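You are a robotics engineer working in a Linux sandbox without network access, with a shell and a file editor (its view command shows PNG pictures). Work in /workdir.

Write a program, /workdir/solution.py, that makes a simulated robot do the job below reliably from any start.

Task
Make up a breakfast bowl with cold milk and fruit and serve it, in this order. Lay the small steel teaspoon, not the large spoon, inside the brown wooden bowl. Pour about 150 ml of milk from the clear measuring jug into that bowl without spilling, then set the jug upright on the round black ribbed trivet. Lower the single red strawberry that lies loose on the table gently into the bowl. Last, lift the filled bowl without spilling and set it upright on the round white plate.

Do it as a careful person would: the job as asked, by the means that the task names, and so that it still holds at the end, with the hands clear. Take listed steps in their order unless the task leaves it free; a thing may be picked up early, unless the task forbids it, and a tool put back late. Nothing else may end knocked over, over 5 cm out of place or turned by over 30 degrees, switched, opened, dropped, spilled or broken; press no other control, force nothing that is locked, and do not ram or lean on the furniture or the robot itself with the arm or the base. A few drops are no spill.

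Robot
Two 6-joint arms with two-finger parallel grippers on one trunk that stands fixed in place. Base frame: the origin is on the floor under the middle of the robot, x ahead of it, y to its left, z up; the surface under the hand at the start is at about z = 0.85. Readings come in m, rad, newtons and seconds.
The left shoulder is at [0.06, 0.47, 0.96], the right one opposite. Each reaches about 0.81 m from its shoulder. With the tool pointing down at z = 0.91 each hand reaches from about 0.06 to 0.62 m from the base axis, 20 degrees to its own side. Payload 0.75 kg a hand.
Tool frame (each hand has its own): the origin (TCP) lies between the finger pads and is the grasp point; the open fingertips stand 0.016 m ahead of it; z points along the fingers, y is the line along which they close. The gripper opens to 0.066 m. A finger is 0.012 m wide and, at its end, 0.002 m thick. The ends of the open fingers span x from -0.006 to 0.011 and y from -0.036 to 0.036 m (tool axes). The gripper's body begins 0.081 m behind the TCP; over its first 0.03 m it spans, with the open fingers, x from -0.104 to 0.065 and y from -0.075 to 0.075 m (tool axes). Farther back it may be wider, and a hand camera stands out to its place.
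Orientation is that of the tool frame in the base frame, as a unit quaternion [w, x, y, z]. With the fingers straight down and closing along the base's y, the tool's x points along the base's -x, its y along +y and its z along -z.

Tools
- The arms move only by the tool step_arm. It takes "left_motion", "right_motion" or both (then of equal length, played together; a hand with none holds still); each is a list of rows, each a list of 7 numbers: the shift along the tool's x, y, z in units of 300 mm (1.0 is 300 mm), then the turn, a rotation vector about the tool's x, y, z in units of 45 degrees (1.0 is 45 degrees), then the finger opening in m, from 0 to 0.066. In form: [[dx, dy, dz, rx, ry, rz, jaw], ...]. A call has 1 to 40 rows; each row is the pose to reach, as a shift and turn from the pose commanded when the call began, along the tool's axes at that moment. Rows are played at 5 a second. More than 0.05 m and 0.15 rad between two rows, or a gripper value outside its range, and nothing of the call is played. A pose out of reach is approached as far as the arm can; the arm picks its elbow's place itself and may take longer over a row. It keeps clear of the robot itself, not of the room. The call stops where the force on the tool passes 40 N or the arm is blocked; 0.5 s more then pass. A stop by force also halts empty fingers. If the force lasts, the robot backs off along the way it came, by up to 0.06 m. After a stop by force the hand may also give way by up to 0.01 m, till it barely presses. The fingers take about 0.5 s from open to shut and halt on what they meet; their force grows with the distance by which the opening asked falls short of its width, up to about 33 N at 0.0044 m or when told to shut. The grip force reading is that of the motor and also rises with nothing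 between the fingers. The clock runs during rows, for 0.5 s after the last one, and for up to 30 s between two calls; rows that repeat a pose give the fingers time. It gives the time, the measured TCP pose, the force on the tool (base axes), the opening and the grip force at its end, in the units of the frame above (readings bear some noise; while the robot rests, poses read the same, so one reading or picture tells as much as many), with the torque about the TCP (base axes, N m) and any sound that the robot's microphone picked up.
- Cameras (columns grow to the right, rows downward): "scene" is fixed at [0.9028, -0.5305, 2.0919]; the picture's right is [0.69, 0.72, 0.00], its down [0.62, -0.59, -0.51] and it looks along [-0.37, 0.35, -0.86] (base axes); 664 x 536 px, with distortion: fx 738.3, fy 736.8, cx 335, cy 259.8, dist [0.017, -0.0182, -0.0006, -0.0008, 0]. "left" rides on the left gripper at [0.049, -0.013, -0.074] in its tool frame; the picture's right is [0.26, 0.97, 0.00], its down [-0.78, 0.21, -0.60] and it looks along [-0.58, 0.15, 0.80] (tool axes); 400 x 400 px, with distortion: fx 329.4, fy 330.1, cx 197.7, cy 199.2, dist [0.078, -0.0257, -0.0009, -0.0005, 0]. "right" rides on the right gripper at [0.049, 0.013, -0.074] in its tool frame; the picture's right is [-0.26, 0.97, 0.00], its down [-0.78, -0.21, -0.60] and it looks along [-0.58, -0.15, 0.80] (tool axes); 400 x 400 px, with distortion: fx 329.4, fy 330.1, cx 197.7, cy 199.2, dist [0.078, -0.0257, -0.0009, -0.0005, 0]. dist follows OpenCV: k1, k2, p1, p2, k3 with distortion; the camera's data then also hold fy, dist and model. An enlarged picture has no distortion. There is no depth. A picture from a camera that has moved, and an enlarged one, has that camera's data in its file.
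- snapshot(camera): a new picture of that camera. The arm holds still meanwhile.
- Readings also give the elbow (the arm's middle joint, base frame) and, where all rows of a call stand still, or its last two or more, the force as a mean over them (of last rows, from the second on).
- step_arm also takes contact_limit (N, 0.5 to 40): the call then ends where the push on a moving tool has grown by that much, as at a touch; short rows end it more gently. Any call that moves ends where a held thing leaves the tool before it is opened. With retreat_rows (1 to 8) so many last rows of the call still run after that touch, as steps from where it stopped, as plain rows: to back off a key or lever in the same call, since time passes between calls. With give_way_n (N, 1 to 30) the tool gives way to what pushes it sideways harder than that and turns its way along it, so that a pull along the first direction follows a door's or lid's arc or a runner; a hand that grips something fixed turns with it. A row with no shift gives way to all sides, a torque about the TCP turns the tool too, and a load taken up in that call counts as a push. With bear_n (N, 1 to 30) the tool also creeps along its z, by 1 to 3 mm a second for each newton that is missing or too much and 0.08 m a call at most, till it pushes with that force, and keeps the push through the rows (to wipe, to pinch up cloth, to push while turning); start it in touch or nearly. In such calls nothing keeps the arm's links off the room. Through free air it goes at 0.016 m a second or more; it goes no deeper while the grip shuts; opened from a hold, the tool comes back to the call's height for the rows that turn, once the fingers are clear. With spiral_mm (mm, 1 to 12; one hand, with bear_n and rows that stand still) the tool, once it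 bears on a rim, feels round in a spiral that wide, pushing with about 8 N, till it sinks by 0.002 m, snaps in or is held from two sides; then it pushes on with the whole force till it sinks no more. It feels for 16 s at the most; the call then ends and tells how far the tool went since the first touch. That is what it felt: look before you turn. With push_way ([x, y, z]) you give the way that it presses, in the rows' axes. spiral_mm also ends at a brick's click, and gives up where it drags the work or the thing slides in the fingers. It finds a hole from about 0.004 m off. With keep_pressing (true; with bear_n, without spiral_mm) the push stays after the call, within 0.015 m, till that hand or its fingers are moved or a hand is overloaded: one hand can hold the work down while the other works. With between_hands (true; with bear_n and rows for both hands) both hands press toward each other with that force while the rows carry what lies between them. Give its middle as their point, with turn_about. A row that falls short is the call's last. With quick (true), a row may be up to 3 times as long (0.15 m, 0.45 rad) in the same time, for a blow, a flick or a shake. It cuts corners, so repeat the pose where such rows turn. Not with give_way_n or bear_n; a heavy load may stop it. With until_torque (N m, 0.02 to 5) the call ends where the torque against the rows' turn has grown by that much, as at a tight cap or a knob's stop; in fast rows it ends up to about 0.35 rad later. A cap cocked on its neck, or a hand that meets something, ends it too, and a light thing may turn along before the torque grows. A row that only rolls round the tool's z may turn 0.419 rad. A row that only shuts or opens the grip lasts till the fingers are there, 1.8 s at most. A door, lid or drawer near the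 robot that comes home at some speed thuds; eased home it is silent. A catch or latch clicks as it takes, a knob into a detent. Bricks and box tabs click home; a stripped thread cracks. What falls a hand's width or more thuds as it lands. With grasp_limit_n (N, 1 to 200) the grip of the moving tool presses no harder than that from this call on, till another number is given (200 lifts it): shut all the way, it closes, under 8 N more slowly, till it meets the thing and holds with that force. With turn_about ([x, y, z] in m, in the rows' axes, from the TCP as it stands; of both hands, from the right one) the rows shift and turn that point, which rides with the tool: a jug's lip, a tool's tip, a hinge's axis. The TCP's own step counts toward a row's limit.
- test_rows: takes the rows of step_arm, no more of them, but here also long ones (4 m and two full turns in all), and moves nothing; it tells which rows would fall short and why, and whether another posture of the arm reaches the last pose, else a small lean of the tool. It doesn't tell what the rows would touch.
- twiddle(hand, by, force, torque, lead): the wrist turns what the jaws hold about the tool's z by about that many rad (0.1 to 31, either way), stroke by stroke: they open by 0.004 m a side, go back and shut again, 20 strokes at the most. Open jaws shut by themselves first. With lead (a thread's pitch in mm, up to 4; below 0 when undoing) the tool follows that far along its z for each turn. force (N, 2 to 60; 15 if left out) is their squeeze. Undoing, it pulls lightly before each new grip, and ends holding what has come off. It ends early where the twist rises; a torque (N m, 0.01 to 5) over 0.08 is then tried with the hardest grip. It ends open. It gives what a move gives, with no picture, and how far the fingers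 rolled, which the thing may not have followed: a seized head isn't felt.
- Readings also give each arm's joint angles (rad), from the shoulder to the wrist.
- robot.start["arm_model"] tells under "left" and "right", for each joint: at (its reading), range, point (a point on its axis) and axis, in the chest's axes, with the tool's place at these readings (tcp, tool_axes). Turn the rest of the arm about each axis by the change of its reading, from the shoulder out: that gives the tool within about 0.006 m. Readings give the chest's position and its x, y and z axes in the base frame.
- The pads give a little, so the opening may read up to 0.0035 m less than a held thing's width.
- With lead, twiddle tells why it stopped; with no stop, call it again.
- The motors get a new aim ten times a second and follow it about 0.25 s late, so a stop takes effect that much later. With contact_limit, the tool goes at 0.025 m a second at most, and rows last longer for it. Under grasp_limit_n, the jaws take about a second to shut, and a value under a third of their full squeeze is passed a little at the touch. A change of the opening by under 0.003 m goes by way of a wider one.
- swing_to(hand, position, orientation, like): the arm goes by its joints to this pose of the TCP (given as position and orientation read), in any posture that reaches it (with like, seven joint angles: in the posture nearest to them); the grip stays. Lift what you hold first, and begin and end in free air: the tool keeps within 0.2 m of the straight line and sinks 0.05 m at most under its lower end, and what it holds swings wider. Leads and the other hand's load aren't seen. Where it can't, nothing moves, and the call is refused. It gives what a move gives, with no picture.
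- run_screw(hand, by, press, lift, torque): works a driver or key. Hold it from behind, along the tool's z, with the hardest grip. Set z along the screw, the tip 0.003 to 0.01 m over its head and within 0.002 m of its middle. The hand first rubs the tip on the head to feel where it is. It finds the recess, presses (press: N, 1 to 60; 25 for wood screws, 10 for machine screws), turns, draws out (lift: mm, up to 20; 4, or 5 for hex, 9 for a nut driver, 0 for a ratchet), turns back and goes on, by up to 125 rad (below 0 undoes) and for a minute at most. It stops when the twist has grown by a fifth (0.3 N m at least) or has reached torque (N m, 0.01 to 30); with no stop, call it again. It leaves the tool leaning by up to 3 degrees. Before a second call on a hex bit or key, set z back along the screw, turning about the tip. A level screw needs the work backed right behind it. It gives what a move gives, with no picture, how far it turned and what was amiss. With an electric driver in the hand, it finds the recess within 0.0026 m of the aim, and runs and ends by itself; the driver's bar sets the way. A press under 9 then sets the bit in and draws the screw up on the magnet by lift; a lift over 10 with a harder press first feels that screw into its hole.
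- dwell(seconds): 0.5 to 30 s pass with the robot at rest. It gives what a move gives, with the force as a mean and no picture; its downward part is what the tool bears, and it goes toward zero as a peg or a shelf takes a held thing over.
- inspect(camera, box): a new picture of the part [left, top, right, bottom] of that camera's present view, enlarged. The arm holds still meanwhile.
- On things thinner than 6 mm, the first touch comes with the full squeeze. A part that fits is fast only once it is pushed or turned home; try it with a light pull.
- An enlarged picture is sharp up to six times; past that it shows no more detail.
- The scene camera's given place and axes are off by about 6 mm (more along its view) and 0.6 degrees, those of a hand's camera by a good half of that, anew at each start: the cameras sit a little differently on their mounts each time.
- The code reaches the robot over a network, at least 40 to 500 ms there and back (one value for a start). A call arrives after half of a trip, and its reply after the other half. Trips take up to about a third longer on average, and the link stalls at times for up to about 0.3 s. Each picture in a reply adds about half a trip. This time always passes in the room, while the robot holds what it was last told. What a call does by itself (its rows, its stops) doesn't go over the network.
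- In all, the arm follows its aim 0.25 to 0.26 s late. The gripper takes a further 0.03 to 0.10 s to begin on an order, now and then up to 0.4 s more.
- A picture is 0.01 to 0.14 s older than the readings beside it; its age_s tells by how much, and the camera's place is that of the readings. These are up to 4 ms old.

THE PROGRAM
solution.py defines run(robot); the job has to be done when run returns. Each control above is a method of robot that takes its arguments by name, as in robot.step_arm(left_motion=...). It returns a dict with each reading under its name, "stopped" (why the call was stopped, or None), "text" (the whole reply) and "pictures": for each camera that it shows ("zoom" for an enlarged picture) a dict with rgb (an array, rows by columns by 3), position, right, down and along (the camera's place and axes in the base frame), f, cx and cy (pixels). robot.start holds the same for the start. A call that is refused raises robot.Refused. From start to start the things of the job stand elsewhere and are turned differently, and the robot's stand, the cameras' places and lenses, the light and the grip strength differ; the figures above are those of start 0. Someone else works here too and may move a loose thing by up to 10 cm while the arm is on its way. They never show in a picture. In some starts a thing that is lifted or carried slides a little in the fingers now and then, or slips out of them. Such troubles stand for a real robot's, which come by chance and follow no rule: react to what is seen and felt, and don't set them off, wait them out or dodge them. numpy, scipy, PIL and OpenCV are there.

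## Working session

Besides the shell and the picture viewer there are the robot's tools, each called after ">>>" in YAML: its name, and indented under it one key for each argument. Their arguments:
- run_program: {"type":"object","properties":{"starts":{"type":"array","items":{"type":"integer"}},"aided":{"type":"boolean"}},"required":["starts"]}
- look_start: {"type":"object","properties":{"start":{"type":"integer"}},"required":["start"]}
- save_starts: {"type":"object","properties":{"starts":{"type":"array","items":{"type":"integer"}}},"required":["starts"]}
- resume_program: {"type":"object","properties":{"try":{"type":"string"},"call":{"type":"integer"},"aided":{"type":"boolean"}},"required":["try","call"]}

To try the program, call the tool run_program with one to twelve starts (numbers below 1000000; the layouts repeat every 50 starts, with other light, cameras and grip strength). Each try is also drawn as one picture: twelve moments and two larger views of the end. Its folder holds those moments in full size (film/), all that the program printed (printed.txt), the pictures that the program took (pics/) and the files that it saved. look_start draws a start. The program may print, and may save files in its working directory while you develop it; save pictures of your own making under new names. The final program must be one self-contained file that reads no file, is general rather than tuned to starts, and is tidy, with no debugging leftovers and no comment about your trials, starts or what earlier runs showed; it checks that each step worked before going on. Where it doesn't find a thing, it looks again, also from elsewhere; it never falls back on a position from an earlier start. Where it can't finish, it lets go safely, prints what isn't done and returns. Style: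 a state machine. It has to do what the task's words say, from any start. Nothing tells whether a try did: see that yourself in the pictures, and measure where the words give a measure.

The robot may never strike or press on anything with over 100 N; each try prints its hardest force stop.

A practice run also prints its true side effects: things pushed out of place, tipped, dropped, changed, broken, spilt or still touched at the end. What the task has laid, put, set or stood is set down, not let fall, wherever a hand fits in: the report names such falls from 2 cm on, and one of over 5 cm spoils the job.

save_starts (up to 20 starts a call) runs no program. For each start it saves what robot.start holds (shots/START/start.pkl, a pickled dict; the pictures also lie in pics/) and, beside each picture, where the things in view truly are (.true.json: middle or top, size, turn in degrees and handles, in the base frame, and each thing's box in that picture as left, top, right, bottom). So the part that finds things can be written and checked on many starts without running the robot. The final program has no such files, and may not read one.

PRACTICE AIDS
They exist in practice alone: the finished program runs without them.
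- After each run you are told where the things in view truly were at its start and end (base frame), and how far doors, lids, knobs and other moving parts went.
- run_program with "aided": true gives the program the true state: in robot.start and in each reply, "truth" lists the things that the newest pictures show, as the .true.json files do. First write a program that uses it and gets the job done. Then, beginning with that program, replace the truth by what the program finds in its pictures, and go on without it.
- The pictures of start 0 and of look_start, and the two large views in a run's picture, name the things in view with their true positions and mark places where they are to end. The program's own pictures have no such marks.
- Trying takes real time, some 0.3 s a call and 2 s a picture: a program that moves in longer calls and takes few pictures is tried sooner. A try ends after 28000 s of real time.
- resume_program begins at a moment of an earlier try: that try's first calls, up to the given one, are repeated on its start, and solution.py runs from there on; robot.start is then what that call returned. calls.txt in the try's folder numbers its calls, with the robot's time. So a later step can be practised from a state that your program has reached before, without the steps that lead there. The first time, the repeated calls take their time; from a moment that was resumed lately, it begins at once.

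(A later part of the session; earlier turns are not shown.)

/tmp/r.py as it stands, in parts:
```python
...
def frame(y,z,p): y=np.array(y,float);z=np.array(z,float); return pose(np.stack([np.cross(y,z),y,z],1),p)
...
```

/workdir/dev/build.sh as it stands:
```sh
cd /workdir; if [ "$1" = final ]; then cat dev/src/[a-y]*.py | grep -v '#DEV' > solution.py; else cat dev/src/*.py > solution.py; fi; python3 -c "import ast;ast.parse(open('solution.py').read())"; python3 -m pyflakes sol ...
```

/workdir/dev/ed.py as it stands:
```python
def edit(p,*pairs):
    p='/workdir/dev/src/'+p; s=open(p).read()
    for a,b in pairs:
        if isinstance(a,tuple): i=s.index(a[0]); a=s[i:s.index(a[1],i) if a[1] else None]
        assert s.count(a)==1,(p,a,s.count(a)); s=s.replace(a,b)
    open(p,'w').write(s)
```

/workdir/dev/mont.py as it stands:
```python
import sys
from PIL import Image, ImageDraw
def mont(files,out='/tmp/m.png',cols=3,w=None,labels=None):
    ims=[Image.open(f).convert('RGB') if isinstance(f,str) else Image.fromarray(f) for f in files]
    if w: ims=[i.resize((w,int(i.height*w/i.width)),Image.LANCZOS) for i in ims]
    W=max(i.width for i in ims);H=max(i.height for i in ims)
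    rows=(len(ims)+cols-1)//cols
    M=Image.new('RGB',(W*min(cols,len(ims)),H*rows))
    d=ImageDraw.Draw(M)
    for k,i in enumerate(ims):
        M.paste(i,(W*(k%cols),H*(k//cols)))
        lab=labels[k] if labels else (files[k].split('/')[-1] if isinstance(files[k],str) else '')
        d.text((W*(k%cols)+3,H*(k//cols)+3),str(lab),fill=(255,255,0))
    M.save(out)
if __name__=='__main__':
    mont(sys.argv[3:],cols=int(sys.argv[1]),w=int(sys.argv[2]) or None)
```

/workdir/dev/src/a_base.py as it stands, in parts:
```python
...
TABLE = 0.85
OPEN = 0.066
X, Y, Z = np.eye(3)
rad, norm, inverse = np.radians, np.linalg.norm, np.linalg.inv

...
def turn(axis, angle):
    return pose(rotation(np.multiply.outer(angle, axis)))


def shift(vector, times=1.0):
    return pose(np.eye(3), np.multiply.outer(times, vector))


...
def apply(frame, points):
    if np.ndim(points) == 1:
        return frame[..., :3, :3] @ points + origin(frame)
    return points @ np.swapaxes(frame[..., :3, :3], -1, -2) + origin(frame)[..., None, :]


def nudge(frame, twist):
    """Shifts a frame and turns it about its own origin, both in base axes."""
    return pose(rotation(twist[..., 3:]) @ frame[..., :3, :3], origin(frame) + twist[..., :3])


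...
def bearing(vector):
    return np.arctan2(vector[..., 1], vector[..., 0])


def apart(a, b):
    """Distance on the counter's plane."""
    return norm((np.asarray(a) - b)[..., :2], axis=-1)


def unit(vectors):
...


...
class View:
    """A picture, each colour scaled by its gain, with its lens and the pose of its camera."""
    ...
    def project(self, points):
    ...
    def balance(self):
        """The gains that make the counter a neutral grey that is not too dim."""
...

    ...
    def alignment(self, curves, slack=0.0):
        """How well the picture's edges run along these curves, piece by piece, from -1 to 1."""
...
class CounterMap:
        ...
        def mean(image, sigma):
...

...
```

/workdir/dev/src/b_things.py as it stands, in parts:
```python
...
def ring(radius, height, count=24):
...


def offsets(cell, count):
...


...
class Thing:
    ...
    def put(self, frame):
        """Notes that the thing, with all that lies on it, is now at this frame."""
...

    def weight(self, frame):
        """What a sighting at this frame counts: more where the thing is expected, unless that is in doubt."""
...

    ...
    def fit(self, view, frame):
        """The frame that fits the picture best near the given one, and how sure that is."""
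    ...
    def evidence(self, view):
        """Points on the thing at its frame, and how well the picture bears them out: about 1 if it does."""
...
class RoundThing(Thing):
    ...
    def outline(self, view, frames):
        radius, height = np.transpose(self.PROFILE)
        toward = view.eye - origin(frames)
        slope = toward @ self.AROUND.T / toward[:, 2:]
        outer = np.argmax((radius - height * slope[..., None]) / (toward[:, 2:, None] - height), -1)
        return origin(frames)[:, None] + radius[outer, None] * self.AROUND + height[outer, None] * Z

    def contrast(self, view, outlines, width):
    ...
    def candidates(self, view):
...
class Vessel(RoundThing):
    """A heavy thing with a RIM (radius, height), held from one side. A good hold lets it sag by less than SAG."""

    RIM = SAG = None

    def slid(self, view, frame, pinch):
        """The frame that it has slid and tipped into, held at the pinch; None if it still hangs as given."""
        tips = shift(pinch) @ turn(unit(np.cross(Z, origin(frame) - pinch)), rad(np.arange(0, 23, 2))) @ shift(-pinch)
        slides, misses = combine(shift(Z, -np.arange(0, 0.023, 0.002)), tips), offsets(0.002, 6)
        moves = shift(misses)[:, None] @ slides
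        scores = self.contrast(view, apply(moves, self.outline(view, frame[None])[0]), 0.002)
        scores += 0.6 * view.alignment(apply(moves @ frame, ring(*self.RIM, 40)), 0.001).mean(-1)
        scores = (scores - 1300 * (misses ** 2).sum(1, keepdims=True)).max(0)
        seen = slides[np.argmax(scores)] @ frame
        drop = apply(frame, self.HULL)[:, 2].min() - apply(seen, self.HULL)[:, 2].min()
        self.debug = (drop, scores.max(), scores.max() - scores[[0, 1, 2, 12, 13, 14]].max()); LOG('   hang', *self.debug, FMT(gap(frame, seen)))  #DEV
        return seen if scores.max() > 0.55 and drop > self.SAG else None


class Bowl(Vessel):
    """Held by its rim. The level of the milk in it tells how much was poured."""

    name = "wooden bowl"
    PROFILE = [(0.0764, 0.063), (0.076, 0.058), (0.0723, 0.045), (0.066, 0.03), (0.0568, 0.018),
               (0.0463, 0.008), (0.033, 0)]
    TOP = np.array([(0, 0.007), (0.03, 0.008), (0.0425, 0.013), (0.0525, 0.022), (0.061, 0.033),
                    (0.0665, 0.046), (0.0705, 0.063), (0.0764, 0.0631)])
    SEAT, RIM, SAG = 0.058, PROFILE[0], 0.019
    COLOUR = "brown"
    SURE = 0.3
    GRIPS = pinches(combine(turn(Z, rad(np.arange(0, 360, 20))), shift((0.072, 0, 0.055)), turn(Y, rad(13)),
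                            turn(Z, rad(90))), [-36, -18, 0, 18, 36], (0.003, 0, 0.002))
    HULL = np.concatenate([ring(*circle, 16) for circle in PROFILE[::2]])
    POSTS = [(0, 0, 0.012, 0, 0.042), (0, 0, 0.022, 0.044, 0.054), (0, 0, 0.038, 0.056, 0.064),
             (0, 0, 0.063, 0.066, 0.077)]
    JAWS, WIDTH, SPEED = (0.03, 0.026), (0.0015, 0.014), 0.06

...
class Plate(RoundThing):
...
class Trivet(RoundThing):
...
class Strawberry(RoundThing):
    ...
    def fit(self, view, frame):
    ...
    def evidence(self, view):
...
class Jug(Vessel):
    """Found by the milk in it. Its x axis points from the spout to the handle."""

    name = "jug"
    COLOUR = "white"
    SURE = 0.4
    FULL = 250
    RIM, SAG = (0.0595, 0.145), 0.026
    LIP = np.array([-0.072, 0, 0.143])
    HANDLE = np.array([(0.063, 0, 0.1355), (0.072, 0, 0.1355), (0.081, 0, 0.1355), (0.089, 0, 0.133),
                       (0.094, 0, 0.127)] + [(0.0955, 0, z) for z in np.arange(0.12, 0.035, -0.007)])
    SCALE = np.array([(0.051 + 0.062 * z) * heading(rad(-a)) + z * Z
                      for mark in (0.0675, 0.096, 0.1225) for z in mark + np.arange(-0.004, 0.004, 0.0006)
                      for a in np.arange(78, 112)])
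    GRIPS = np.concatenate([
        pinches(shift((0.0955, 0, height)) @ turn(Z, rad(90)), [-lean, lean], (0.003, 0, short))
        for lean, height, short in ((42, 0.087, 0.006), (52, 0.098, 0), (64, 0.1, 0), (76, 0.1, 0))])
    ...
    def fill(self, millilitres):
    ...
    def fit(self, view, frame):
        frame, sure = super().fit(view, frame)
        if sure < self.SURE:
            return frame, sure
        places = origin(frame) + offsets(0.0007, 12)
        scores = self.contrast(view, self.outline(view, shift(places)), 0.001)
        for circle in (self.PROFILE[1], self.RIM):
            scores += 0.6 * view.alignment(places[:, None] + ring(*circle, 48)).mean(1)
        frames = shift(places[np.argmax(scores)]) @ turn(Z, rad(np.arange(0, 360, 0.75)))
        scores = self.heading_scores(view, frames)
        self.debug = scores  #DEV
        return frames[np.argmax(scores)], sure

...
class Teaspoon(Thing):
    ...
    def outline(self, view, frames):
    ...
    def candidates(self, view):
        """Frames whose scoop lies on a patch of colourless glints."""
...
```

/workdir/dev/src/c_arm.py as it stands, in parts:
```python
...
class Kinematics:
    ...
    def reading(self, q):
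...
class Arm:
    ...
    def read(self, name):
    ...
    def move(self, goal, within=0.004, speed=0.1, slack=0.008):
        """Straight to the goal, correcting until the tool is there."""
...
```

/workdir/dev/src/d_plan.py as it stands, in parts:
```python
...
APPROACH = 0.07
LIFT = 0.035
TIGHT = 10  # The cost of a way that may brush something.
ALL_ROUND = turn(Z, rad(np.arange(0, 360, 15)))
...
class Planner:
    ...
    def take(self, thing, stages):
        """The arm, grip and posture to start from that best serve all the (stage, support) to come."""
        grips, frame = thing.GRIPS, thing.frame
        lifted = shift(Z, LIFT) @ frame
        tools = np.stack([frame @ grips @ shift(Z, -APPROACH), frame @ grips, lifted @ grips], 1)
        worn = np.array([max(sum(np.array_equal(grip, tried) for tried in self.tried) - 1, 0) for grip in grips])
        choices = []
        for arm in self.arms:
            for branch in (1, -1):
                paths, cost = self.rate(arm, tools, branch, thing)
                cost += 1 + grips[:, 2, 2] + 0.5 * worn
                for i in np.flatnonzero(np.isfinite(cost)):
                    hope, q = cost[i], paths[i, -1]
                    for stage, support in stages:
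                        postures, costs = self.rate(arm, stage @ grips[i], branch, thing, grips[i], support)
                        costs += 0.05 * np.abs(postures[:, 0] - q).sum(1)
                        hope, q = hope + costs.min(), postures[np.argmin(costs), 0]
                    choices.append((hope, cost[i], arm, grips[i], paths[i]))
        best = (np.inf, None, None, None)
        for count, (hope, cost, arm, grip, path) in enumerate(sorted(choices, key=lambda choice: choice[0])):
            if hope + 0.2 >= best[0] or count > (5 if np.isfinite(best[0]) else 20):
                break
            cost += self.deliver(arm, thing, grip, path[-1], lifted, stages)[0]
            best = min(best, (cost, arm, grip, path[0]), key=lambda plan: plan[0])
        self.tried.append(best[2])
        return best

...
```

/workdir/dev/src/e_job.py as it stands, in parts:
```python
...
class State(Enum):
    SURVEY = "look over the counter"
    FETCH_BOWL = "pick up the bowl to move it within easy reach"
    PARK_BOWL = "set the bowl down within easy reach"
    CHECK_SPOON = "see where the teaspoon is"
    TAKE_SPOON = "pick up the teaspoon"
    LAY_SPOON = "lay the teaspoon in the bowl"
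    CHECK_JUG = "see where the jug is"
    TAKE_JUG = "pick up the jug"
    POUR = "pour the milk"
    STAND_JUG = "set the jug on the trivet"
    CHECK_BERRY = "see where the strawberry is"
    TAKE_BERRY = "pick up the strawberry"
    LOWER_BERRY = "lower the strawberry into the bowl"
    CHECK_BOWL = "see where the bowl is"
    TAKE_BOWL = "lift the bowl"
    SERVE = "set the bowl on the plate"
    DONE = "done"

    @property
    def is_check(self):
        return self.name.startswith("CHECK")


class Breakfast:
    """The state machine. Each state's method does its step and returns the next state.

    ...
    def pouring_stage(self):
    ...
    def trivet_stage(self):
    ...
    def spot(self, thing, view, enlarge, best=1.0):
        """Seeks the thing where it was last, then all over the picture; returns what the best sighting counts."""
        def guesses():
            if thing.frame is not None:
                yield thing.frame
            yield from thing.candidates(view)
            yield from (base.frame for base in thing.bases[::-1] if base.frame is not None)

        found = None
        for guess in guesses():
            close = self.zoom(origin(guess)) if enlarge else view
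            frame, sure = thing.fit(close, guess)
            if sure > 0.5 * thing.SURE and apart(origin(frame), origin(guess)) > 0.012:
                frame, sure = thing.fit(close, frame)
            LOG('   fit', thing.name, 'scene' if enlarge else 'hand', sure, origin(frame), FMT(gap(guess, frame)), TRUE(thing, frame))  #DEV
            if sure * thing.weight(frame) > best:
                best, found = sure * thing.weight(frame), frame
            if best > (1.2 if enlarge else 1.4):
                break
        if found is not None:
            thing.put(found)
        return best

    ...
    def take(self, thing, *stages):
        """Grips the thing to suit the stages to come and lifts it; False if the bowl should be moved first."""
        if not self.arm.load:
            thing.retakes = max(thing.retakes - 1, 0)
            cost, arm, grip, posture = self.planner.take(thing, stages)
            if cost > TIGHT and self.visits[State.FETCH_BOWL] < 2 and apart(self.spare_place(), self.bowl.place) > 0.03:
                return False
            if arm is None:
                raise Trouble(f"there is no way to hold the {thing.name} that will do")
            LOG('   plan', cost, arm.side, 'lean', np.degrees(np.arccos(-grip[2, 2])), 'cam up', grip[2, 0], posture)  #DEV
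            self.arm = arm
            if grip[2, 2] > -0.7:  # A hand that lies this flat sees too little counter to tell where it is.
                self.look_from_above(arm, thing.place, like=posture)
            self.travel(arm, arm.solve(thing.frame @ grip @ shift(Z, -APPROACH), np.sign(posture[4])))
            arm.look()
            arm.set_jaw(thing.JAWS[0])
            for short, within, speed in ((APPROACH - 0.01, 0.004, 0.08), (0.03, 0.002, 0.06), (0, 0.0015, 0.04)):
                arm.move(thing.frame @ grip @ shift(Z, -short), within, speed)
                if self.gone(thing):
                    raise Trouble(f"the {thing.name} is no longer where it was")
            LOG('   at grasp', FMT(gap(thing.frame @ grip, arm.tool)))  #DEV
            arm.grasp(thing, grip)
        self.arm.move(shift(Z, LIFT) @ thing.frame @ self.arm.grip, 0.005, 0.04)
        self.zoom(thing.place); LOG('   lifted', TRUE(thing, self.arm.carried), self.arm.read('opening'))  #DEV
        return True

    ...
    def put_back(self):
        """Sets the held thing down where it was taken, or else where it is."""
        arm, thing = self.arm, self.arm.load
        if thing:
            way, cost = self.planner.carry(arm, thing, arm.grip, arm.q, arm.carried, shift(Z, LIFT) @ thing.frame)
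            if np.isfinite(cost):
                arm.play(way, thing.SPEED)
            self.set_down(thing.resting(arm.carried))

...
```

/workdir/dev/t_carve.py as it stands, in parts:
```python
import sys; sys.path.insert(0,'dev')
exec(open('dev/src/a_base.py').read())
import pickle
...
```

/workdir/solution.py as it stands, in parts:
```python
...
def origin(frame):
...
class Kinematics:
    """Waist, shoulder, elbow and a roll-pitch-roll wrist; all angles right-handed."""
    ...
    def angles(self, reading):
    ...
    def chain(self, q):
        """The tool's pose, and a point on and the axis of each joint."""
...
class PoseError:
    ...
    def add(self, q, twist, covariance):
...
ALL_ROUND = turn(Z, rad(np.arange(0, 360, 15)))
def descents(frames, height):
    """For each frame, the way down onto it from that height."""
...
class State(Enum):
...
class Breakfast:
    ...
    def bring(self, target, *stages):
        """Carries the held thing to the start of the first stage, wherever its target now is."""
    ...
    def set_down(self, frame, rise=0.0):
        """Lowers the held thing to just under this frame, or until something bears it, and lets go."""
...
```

>>> resume_program:
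  try: "050_start231"
  call: 150
  aided: true

```text
start 231: the program ran to its end; ended at 261 s after 3 calls; force stops 0; side effects: none; picture: runs/052_start231/film.png
truly, at the start (base frame, m): teaspoon middle [0.297, -0.144, 0.857], turned 1.0 degrees; wooden bowl middle [0.405, -0.026, 0.882], turned 81.0 degrees; measuring jug middle [0.316, 0.283, 0.922], turned 4.0 degrees; trivet top [0.663, 0.212, 0.868], turned 108.0 degrees; strawberry middle [0.322, -0.235, 0.863], turned 86.0 degrees; side plate middle [0.508, -0.277, 0.86], turned -172.0 degrees
truly, at the end (base frame, m): teaspoon middle [0.405, -0.002, 0.893], turned -89.0 degrees; wooden bowl middle [0.405, -0.026, 0.882], turned 82.0 degrees; measuring jug middle [0.571, 0.126, 0.934], turned 26.0 degrees; trivet top [0.663, 0.212, 0.868], turned 108.0 degrees; strawberry middle [0.322, -0.235, 0.863], turned 86.0 degrees; side plate middle [0.508, -0.277, 0.86], turned -172.0 degrees
truly, parts that move: kitchen scale tare button slides from 0 (shut) to 2 (open) mm: -0 at the start, -0 to -0 on the way, -0 at the end; left hot plate heat dial turns from 210 (shut) to 0 (open) degrees: 210 at the start, 210 to 210 on the way, 210 at the end
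None
left_joint angles [-0.766, -0.302, 0.0, 1.614, 0.045, 1.696, -0.044]
left_contact_force [5.7, 5.2, 3.6]
left_torque [0.24, -0.25, 0.01]
left_position [0.2713, 0.6608, 1.143]
left_opening 0.0659
right_position [0.2782, -0.6575, 1.1379]
right_contact_force [6.5, -5.2, 4.2]
left_elbow [0.0369, 0.4479, 1.2641]
right_elbow [0.0399, -0.4521, 1.2649]
{'name': 'wooden bowl', 'centre': [0.405, -0.026, 0.882], 'yaw': 82.0, 'tilt': 0}
{'name': 'measuring jug', 'centre': [0.571, 0.126, 0.934], 'yaw': 26.0, 'tilt': 13}
{'name': 'trivet', 'yaw': 108.0}
```

```bash
cd /workdir && cp dev/old/solution_v21_final.py solution.py; md5sum solution.py
```

```text
9bb2d96e77f5c349510ccb9a943f817b  solution.py
```

```bash
cd /workdir && P=runs/050_start234/pics; ls runs/051_start234/pics | grep png | tail -3; python3 dev/mont.py 4 400 $P/194_zoom.png $P/199_right.png $(ls runs/051_start234/pics/*.png | tail -3) $P/208_zoom.png $P/218_zoom.png $P/223_right.png; python3 - <<'E'
import pickle,sys,numpy as np
sys.path.insert(0,'.')
import solution as S
st=pickle.load(open('shots/1005/start.pkl','rb'))
k=S.Kinematics(st['arm_model']['left'],np.array(st['chest position']))
print(k.crook,k.upper,k.fore,k.hand,k.shoulder,k.limits)
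q=k.angles([0.424, 0.705, 0.0, 1.084, 0.705, 0.353, -1.012]); print(q)
tool,pts,ax=k.chain(q)
J=np.r_[np.cross(ax,S.origin(tool)-pts).T,ax.T]
print(np.round(np.linalg.inv(J.T),1))
E
```

```text
208_scene.png
209_left.png
210_right.png
0.19607496317387446 0.30586681742222377 0.29990206734865965 0.19971206773753056 [0.0601 0.4698 0.96  ] [[-3.05433  3.05433]
 [-1.81514  1.22173]
 [ 0.03491  3.10669]
 [-3.05433  3.05433]
 [-1.8326   2.19911]
 [-3.05433  3.05433]]
[-0.424  0.705  1.084 -0.705  0.353  1.012]
[[ 0.8  3.8 -6.8  4.   2.8 -4.1]
 [ 1.7 -1.7  3.1 -5.5  0.   6.3]
 [ 0.  -0.9 -1.8  4.7  2.  -5. ]
 [-0.2  0.1 -0.5  3.1  0.4 -2.3]
 [ 0.1  0.2 -0.9  2.   1.3 -2.6]
 [-0.3 -0.2  0.3  2.1 -1.  -2.6]]
```

View /tmp/m.png

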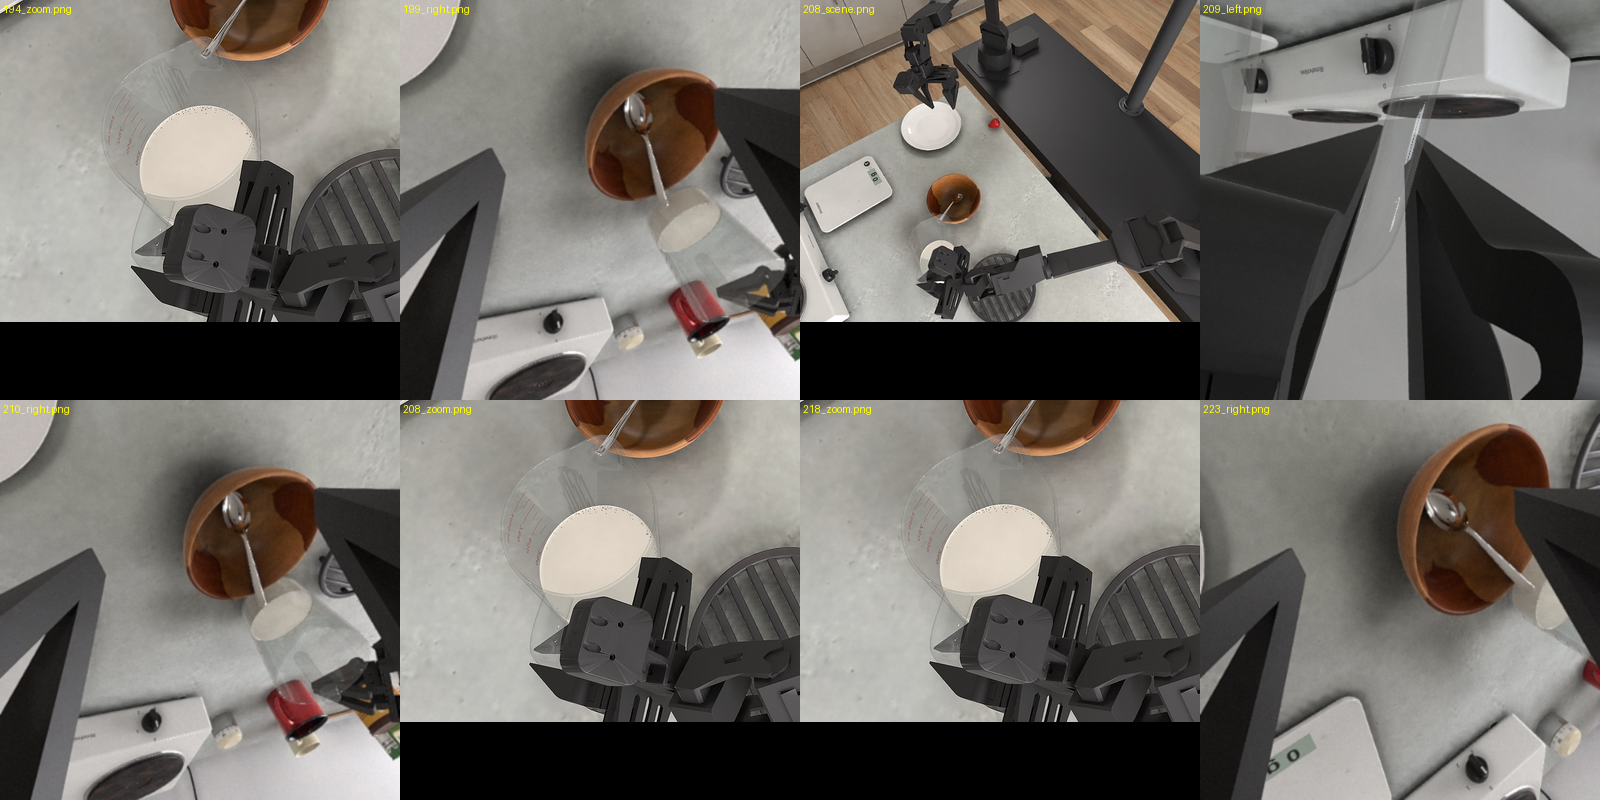

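```bash
cd /workdir && cp -r dev/src dev/old/src_v21 && python3 - <<'E'
exec(open('dev/ed.py').read())
edit('b_things.py',
("""        toward = view.eye - origin(frames)
        slope = toward @ self.AROUND.T / toward[:, 2:]
        outer = np.argmax((radius - height * slope[..., None]) / (toward[:, 2:, None] - height), -1)
        return origin(frames)[:, None] + radius[outer, None] * self.AROUND + height[outer, None] * Z
""","""        frames = frames @ turn(Z, -bearing(frames[..., 0]))
        toward = apply(inverse(frames), view.eye)
        slope = toward @ self.AROUND.T / toward[:, 2:]
        outer = np.argmax((radius - height * slope[..., None]) / (toward[:, 2:, None] - height), -1)
        return apply(frames, radius[outer, None] * self.AROUND + height[outer, None] * Z)
"""),
('''    """A heavy thing with a RIM (radius, height), held from one side. A good hold lets it sag by less than SAG."""

    RIM = SAG = None
''','''    """A heavy thing with a RIM and a FOOT (radius, height). A good hold from the side lets it sag by less than SAG."""

    RIM = FOOT = SAG = None

    def resting(self, frames):
        """As for any thing, but aslant where it has come to stand on the edge or the slope of a base."""
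        frames, slopes = super().resting(frames), np.linspace(-0.4, 0.4, 81)
        across = np.linspace(-1, 1, 101) * self.FOOT[-1][0]
        underside = np.interp(np.abs(across), *np.transpose(self.FOOT)) + np.outer(slopes, across)
        for base in (base for base in self.bases if base.frame is not None):
            spans = np.arange(0, base.SEAT + across[-1], 0.001)
            tops = np.interp(np.abs(spans[:, None, None] + across), *np.transpose(base.TOP), right=0)
            heights = (tops - underside).max(-1)
            outward = (origin(frames) - base.place) * (1, 1, 0)
            span = norm(outward, axis=-1, keepdims=True)
            rise = TABLE + np.interp(span, spans, heights.min(1)) - frames[..., 2, 3:]
            lean = np.arctan(np.interp(span, spans, slopes[heights.argmin(1)]))
            twist = np.concatenate([rise * Z, lean * np.cross(unit(outward), Z)], -1)
            frames = nudge(frames, twist * (span < spans[-1]))
        return frames
'''),
("    SEAT, RIM, SAG = 0.058, PROFILE[0], 0.019\n","    SEAT, RIM, FOOT, SAG = 0.058, PROFILE[0], PROFILE[:3:-1], 0.019\n"),
("    RIM, SAG = (0.0595, 0.145), 0.026\n","    RIM, FOOT, SAG = (0.0595, 0.145), [(0.047, 0)], 0.026\n"),
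("""        places = origin(frame) + offsets(0.0007, 12)
        scores = self.contrast(view, self.outline(view, shift(places)), 0.001)
        for circle in (self.PROFILE[1], self.RIM):
            scores += 0.6 * view.alignment(places[:, None] + ring(*circle, 48)).mean(1)
        frames = shift(places[np.argmax(scores)]) @ turn(Z, rad(np.arange(0, 360, 0.75)))
""","""        frames, (radius, level) = self.resting(shift(origin(frame) + offsets(0.0007, 12))), self.PROFILE[1]
        scores = self.contrast(view, self.outline(view, frames), 0.001)
        for circles in (apply(frames, level * Z)[:, None] + ring(radius, 0, 48), apply(frames, ring(*self.RIM, 48))):
            scores += 0.6 * view.alignment(circles).mean(1)
        frames = frames[np.argmax(scores)] @ turn(Z, rad(np.arange(0, 360, 0.75)))
"""))
E
cat dev/src/*.py > /tmp/S22.py; cat dev/old/src_v21/*.py > /tmp/S21.py
cat > /tmp/t231.py <<'E'
import sys,json,numpy as np,os,time,cv2
sys.path.insert(0,'/tmp'); os.chdir('/tmp')
import S21,S22
from PIL import Image
P='/workdir/runs/050_start231/pics/'
def data(n):
    d=json.load(open(P+n+'.json')); d['rgb']=np.array(Image.open(P+n+'.png').convert('RGB')); return d
ims=[]
for S in (S21,S22):
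    g=S.View(data('178_scene')).balance()
    V=lambda n:S.View(data(n),g)
    pl,tr=S.Plate(),S.Trivet(); jug=S.Jug(pl,tr); jug.fill(100)
    tr.put(tr.fit(V('182_zoom'),S.shift((0.663,0.212,0.85)))[0]); off=np.array([0.663,0.212,0.85])-tr.place; print('offset',off)
    pl.put(S.shift((0.508,-0.277,0.85)))
    t=time.time(); c=jug.candidates(V('178_scene')); print('cand',S.origin(c).tolist()[0],time.time()-t)
    for n in ('180_zoom','185_zoom','215_zoom','250_zoom','285_zoom'):
        t=time.time(); v=V(n); f,s=jug.fit(v,S.shift((0.565,0.125,0.85)))
        print(n,round(s,2),'err',(S.apply(f,np.array([.0145,0,.0725]))+off-[0.571,0.126,0.934])*1000,'yaw',np.degrees(S.bearing(f[:,0])).round(1),'tilt',np.degrees(np.arccos(f[2,2])).round(1),round(time.time()-t,2),'evid',jug.put(f),round(jug.evidence(v)[1],2))
    im=v.rgb.clip(0,255).astype(np.uint8).copy()
    for p in v.project(np.r_[S.apply(f,np.r_[jug.HANDLE,S.ring(*jug.RIM,40)]),jug.outline(v,f[None])[0]]): cv2.circle(im,tuple(p.astype(int)),2,(255,0,0),-1)
    ims.append(im)
Image.fromarray(np.hstack(ims)).save('/tmp/m.png')
E
python3 /tmp/t231.py
```

```text
offset [-0.002  0.018  0.   ]
cand [0.5660000000000004, 0.11800000000000055, 0.85] 0.26795482635498047
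180_zoom 0.67 err [  7.221   7.471 -11.5  ] yaw -11.3 tilt 0.0 0.1 evid None 1.8
185_zoom 0.68 err [  6.891   8.244 -11.5  ] yaw -9.8 tilt 0.0 0.09 evid None 1.78
215_zoom 0.68 err [  1.402  18.861 -11.5  ] yaw 41.2 tilt 0.0 0.1 evid None 1.79
250_zoom 0.68 err [  6.857   8.058 -11.5  ] yaw -10.5 tilt 0.0 0.1 evid None 1.78
285_zoom 0.68 err [  7.521   7.171 -11.5  ] yaw -11.3 tilt 0.0 0.1 evid None 1.81
offset [-0.002  0.018  0.   ]
cand [0.39800000000000024, -0.02599999999999958, 0.85] 0.2381272315979004
180_zoom 0.59 err [-0.869  3.375  0.505] yaw 25.9 tilt 12.4 0.12 evid None 1.6
185_zoom 0.59 err [-0.974  3.382  0.49 ] yaw 25.9 tilt 12.4 0.11 evid None 1.56
215_zoom 0.59 err [-0.974  3.382  0.49 ] yaw 25.9 tilt 12.4 0.12 evid None 1.59
250_zoom 0.59 err [-0.869  3.375  0.505] yaw 25.9 tilt 12.4 0.11 evid None 1.58
285_zoom 0.59 err [-0.869  3.375  0.505] yaw 25.9 tilt 12.4 0.11 evid None 1.58
```

View /tmp/m.png

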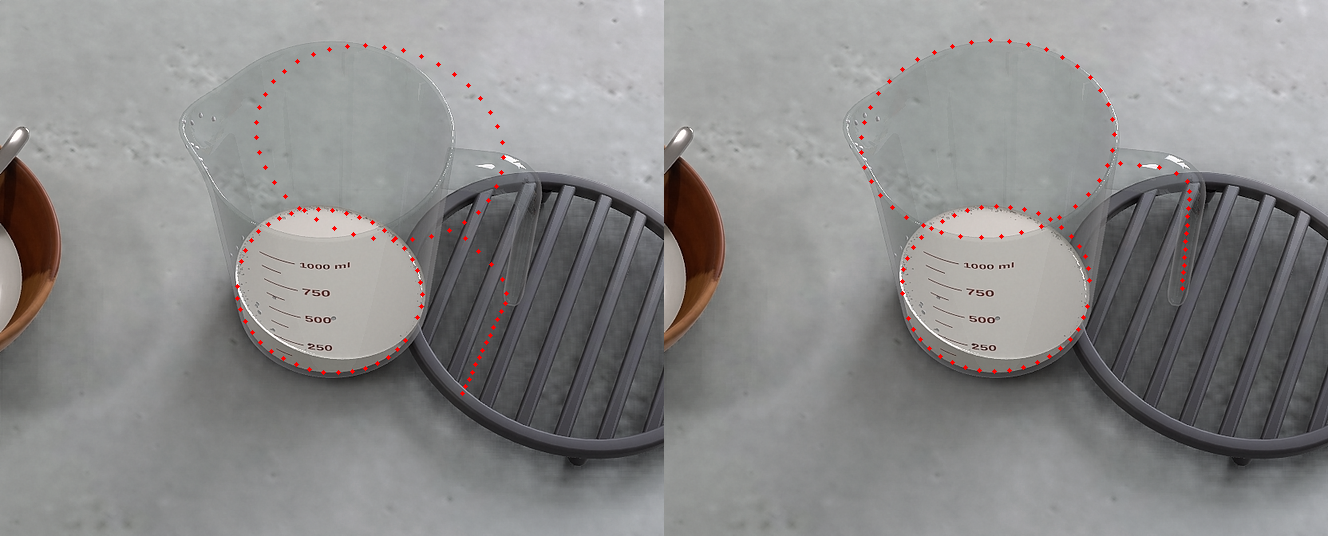

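```bash
cd /workdir && grep -c "aslant" dev/src/b_things.py && python3 - <<'E'
exec(open('dev/ed.py').read())
edit('a_base.py',("OPEN = 0.066\n","OPEN = 0.066\nLIFT = 0.035\n"))
edit('d_plan.py',("LIFT = 0.035\n",""),
("""        grips, frame = thing.GRIPS, thing.frame
        lifted = shift(Z, LIFT) @ frame
""","""        grips, frame, lifted = thing.GRIPS, thing.frame, thing.lifted
"""))
edit('b_things.py',
("""    @property
    def posts(self):
""","""    @property
    def lifted(self):
        return shift(Z, LIFT) @ self.frame

    @property
    def posts(self):
"""),
("""    RIM = FOOT = SAG = None
""","""    RIM = FOOT = SAG = None

    @property
    def lifted(self):
        return shift(self.place + LIFT * Z) @ turn(Z, bearing(self.frame[:, 0]))
"""))
edit('e_job.py',
("self.arm.move(shift(Z, LIFT) @ thing.frame @ self.arm.grip, 0.005, 0.04)","self.arm.move(thing.lifted @ self.arm.grip, 0.005, 0.04)"),
("arm.carried, shift(Z, LIFT) @ thing.frame)","arm.carried, thing.lifted)"),
("""            if sure * thing.weight(frame) > best:
""","""            if thing is self.jug and self.poured and apart(origin(frame), self.bowl.place) < 0.05:
                continue  # That is the milk in the bowl.
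            if sure * thing.weight(frame) > best:
"""))
E
cat dev/src/*.py > /tmp/S22.py
cat > /tmp/plan.py <<'E'
import sys,pickle,numpy as np,os,time
sys.path.insert(0,'/tmp'); os.chdir('/tmp')
import S22 as S
class R: start=pickle.load(open('/workdir/shots/1005/start.pkl','rb')); Refused=Exception
B=S.Breakfast(R())
for a in B.arms: a.readings[a.side+'_joint angles']=a.kin.reading(a.parked)
F=lambda x,y,yaw=0: S.shift((x,y,.85))@S.turn(S.Z,S.rad(yaw))
B.plate.put(F(.508,-.295));B.trivet.put(F(.665,.194));B.bowl.put(F(.405,-.044));B.berry.put(F(.322,-.25));B.spoon.put(B.spoon.resting(F(.405,-.055,-89)))
for yaw in (-11,26,41,70):
    B.jug.put(B.jug.resting(F(.572,.113,yaw)))
    for st in ([B.trivet_stage()],[B.pouring_stage(),B.trivet_stage()]):
        t=time.time(); c,a,g,q=B.planner.take(B.jug,st); print(yaw,len(st),c,a and a.side,round(time.time()-t,1))
for th,base in ((B.jug,B.trivet),(B.bowl,B.plate)):
    ds=np.arange(0,.17,.01); fr=th.resting(S.shift(base.place+np.outer(ds,S.X)))
    print(th.name,[ '%d:%.0f/%.0f'%(d*1000,(f[2,3]-.85)*1000,np.degrees(np.arcsin(f[0,2]))) for d,f in zip(ds,fr)])
E
python3 /tmp/plan.py
```

```text
1
-11 1 inf None 0.0
-11 2 inf None 0.0
26 1 1.156810487318647 left 1.8
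26 2 1.544137365148015 left 2.0
41 1 0.8344369632390374 left 2.1
41 2 1.0370366008361842 left 1.0
70 1 0.6827234914610911 left 1.3
70 2 0.9166352629725666 left 0.9
jug ['0:18/0', '10:18/0', '20:18/0', '30:18/0', '40:18/0', '50:18/0', '60:18/0', '70:18/0', '80:18/0', '90:18/21', '100:15/17', '110:13/15', '120:11/13', '130:10/12', '140:0/0', '150:0/0', '160:0/0']
wooden bowl ['0:7/0', '10:7/0', '20:7/-1', '30:9/-3', '40:10/-6', '50:12/-8', '60:13/-10', '70:14/-12', '80:16/-15', '90:18/-16', '100:21/22', '110:17/22', '120:13/21', '130:11/18', '140:7/12', '150:3/6', '160:0/0']
```

```bash
cd /workdir && sh dev/build.sh && cat > dev/astray.py <<'E'
_done = set()
def _astray(name, base, lo, hi, check):
    orig = getattr(Breakfast, name)
    def state(self):
        if name in _done:
            return orig(self)
        b = getattr(self, base)
        rng = np.random.default_rng(int(abs(self.robot.start['left_position'][0] + self.robot.start['right_position'][1]) * 1e4) + len(name))
        d = rng.uniform(lo, hi)
        place = b.place + d * unit((origin(self.arm.carried) - b.place) * (1, 1, 0)) + np.interp(d + 0.033, *np.transpose(b.TOP)) * Z
        frames = self.bring(None, lambda: (descents(shift(place) @ ALL_ROUND, 0.035), b))
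        _done.add(name); print('astray', name, round(d, 3))
        self.set_down(frames[-1])
        return check
    setattr(Breakfast, name, state)
_astray('stand_jug', 'trivet', 0.085, 0.135, State.CHECK_JUG)
_astray('serve', 'plate', 0.035, 0.15, State.CHECK_BOWL)
E
cat dev/astray.py >> solution.py
```

```text
1804 solution.py
```

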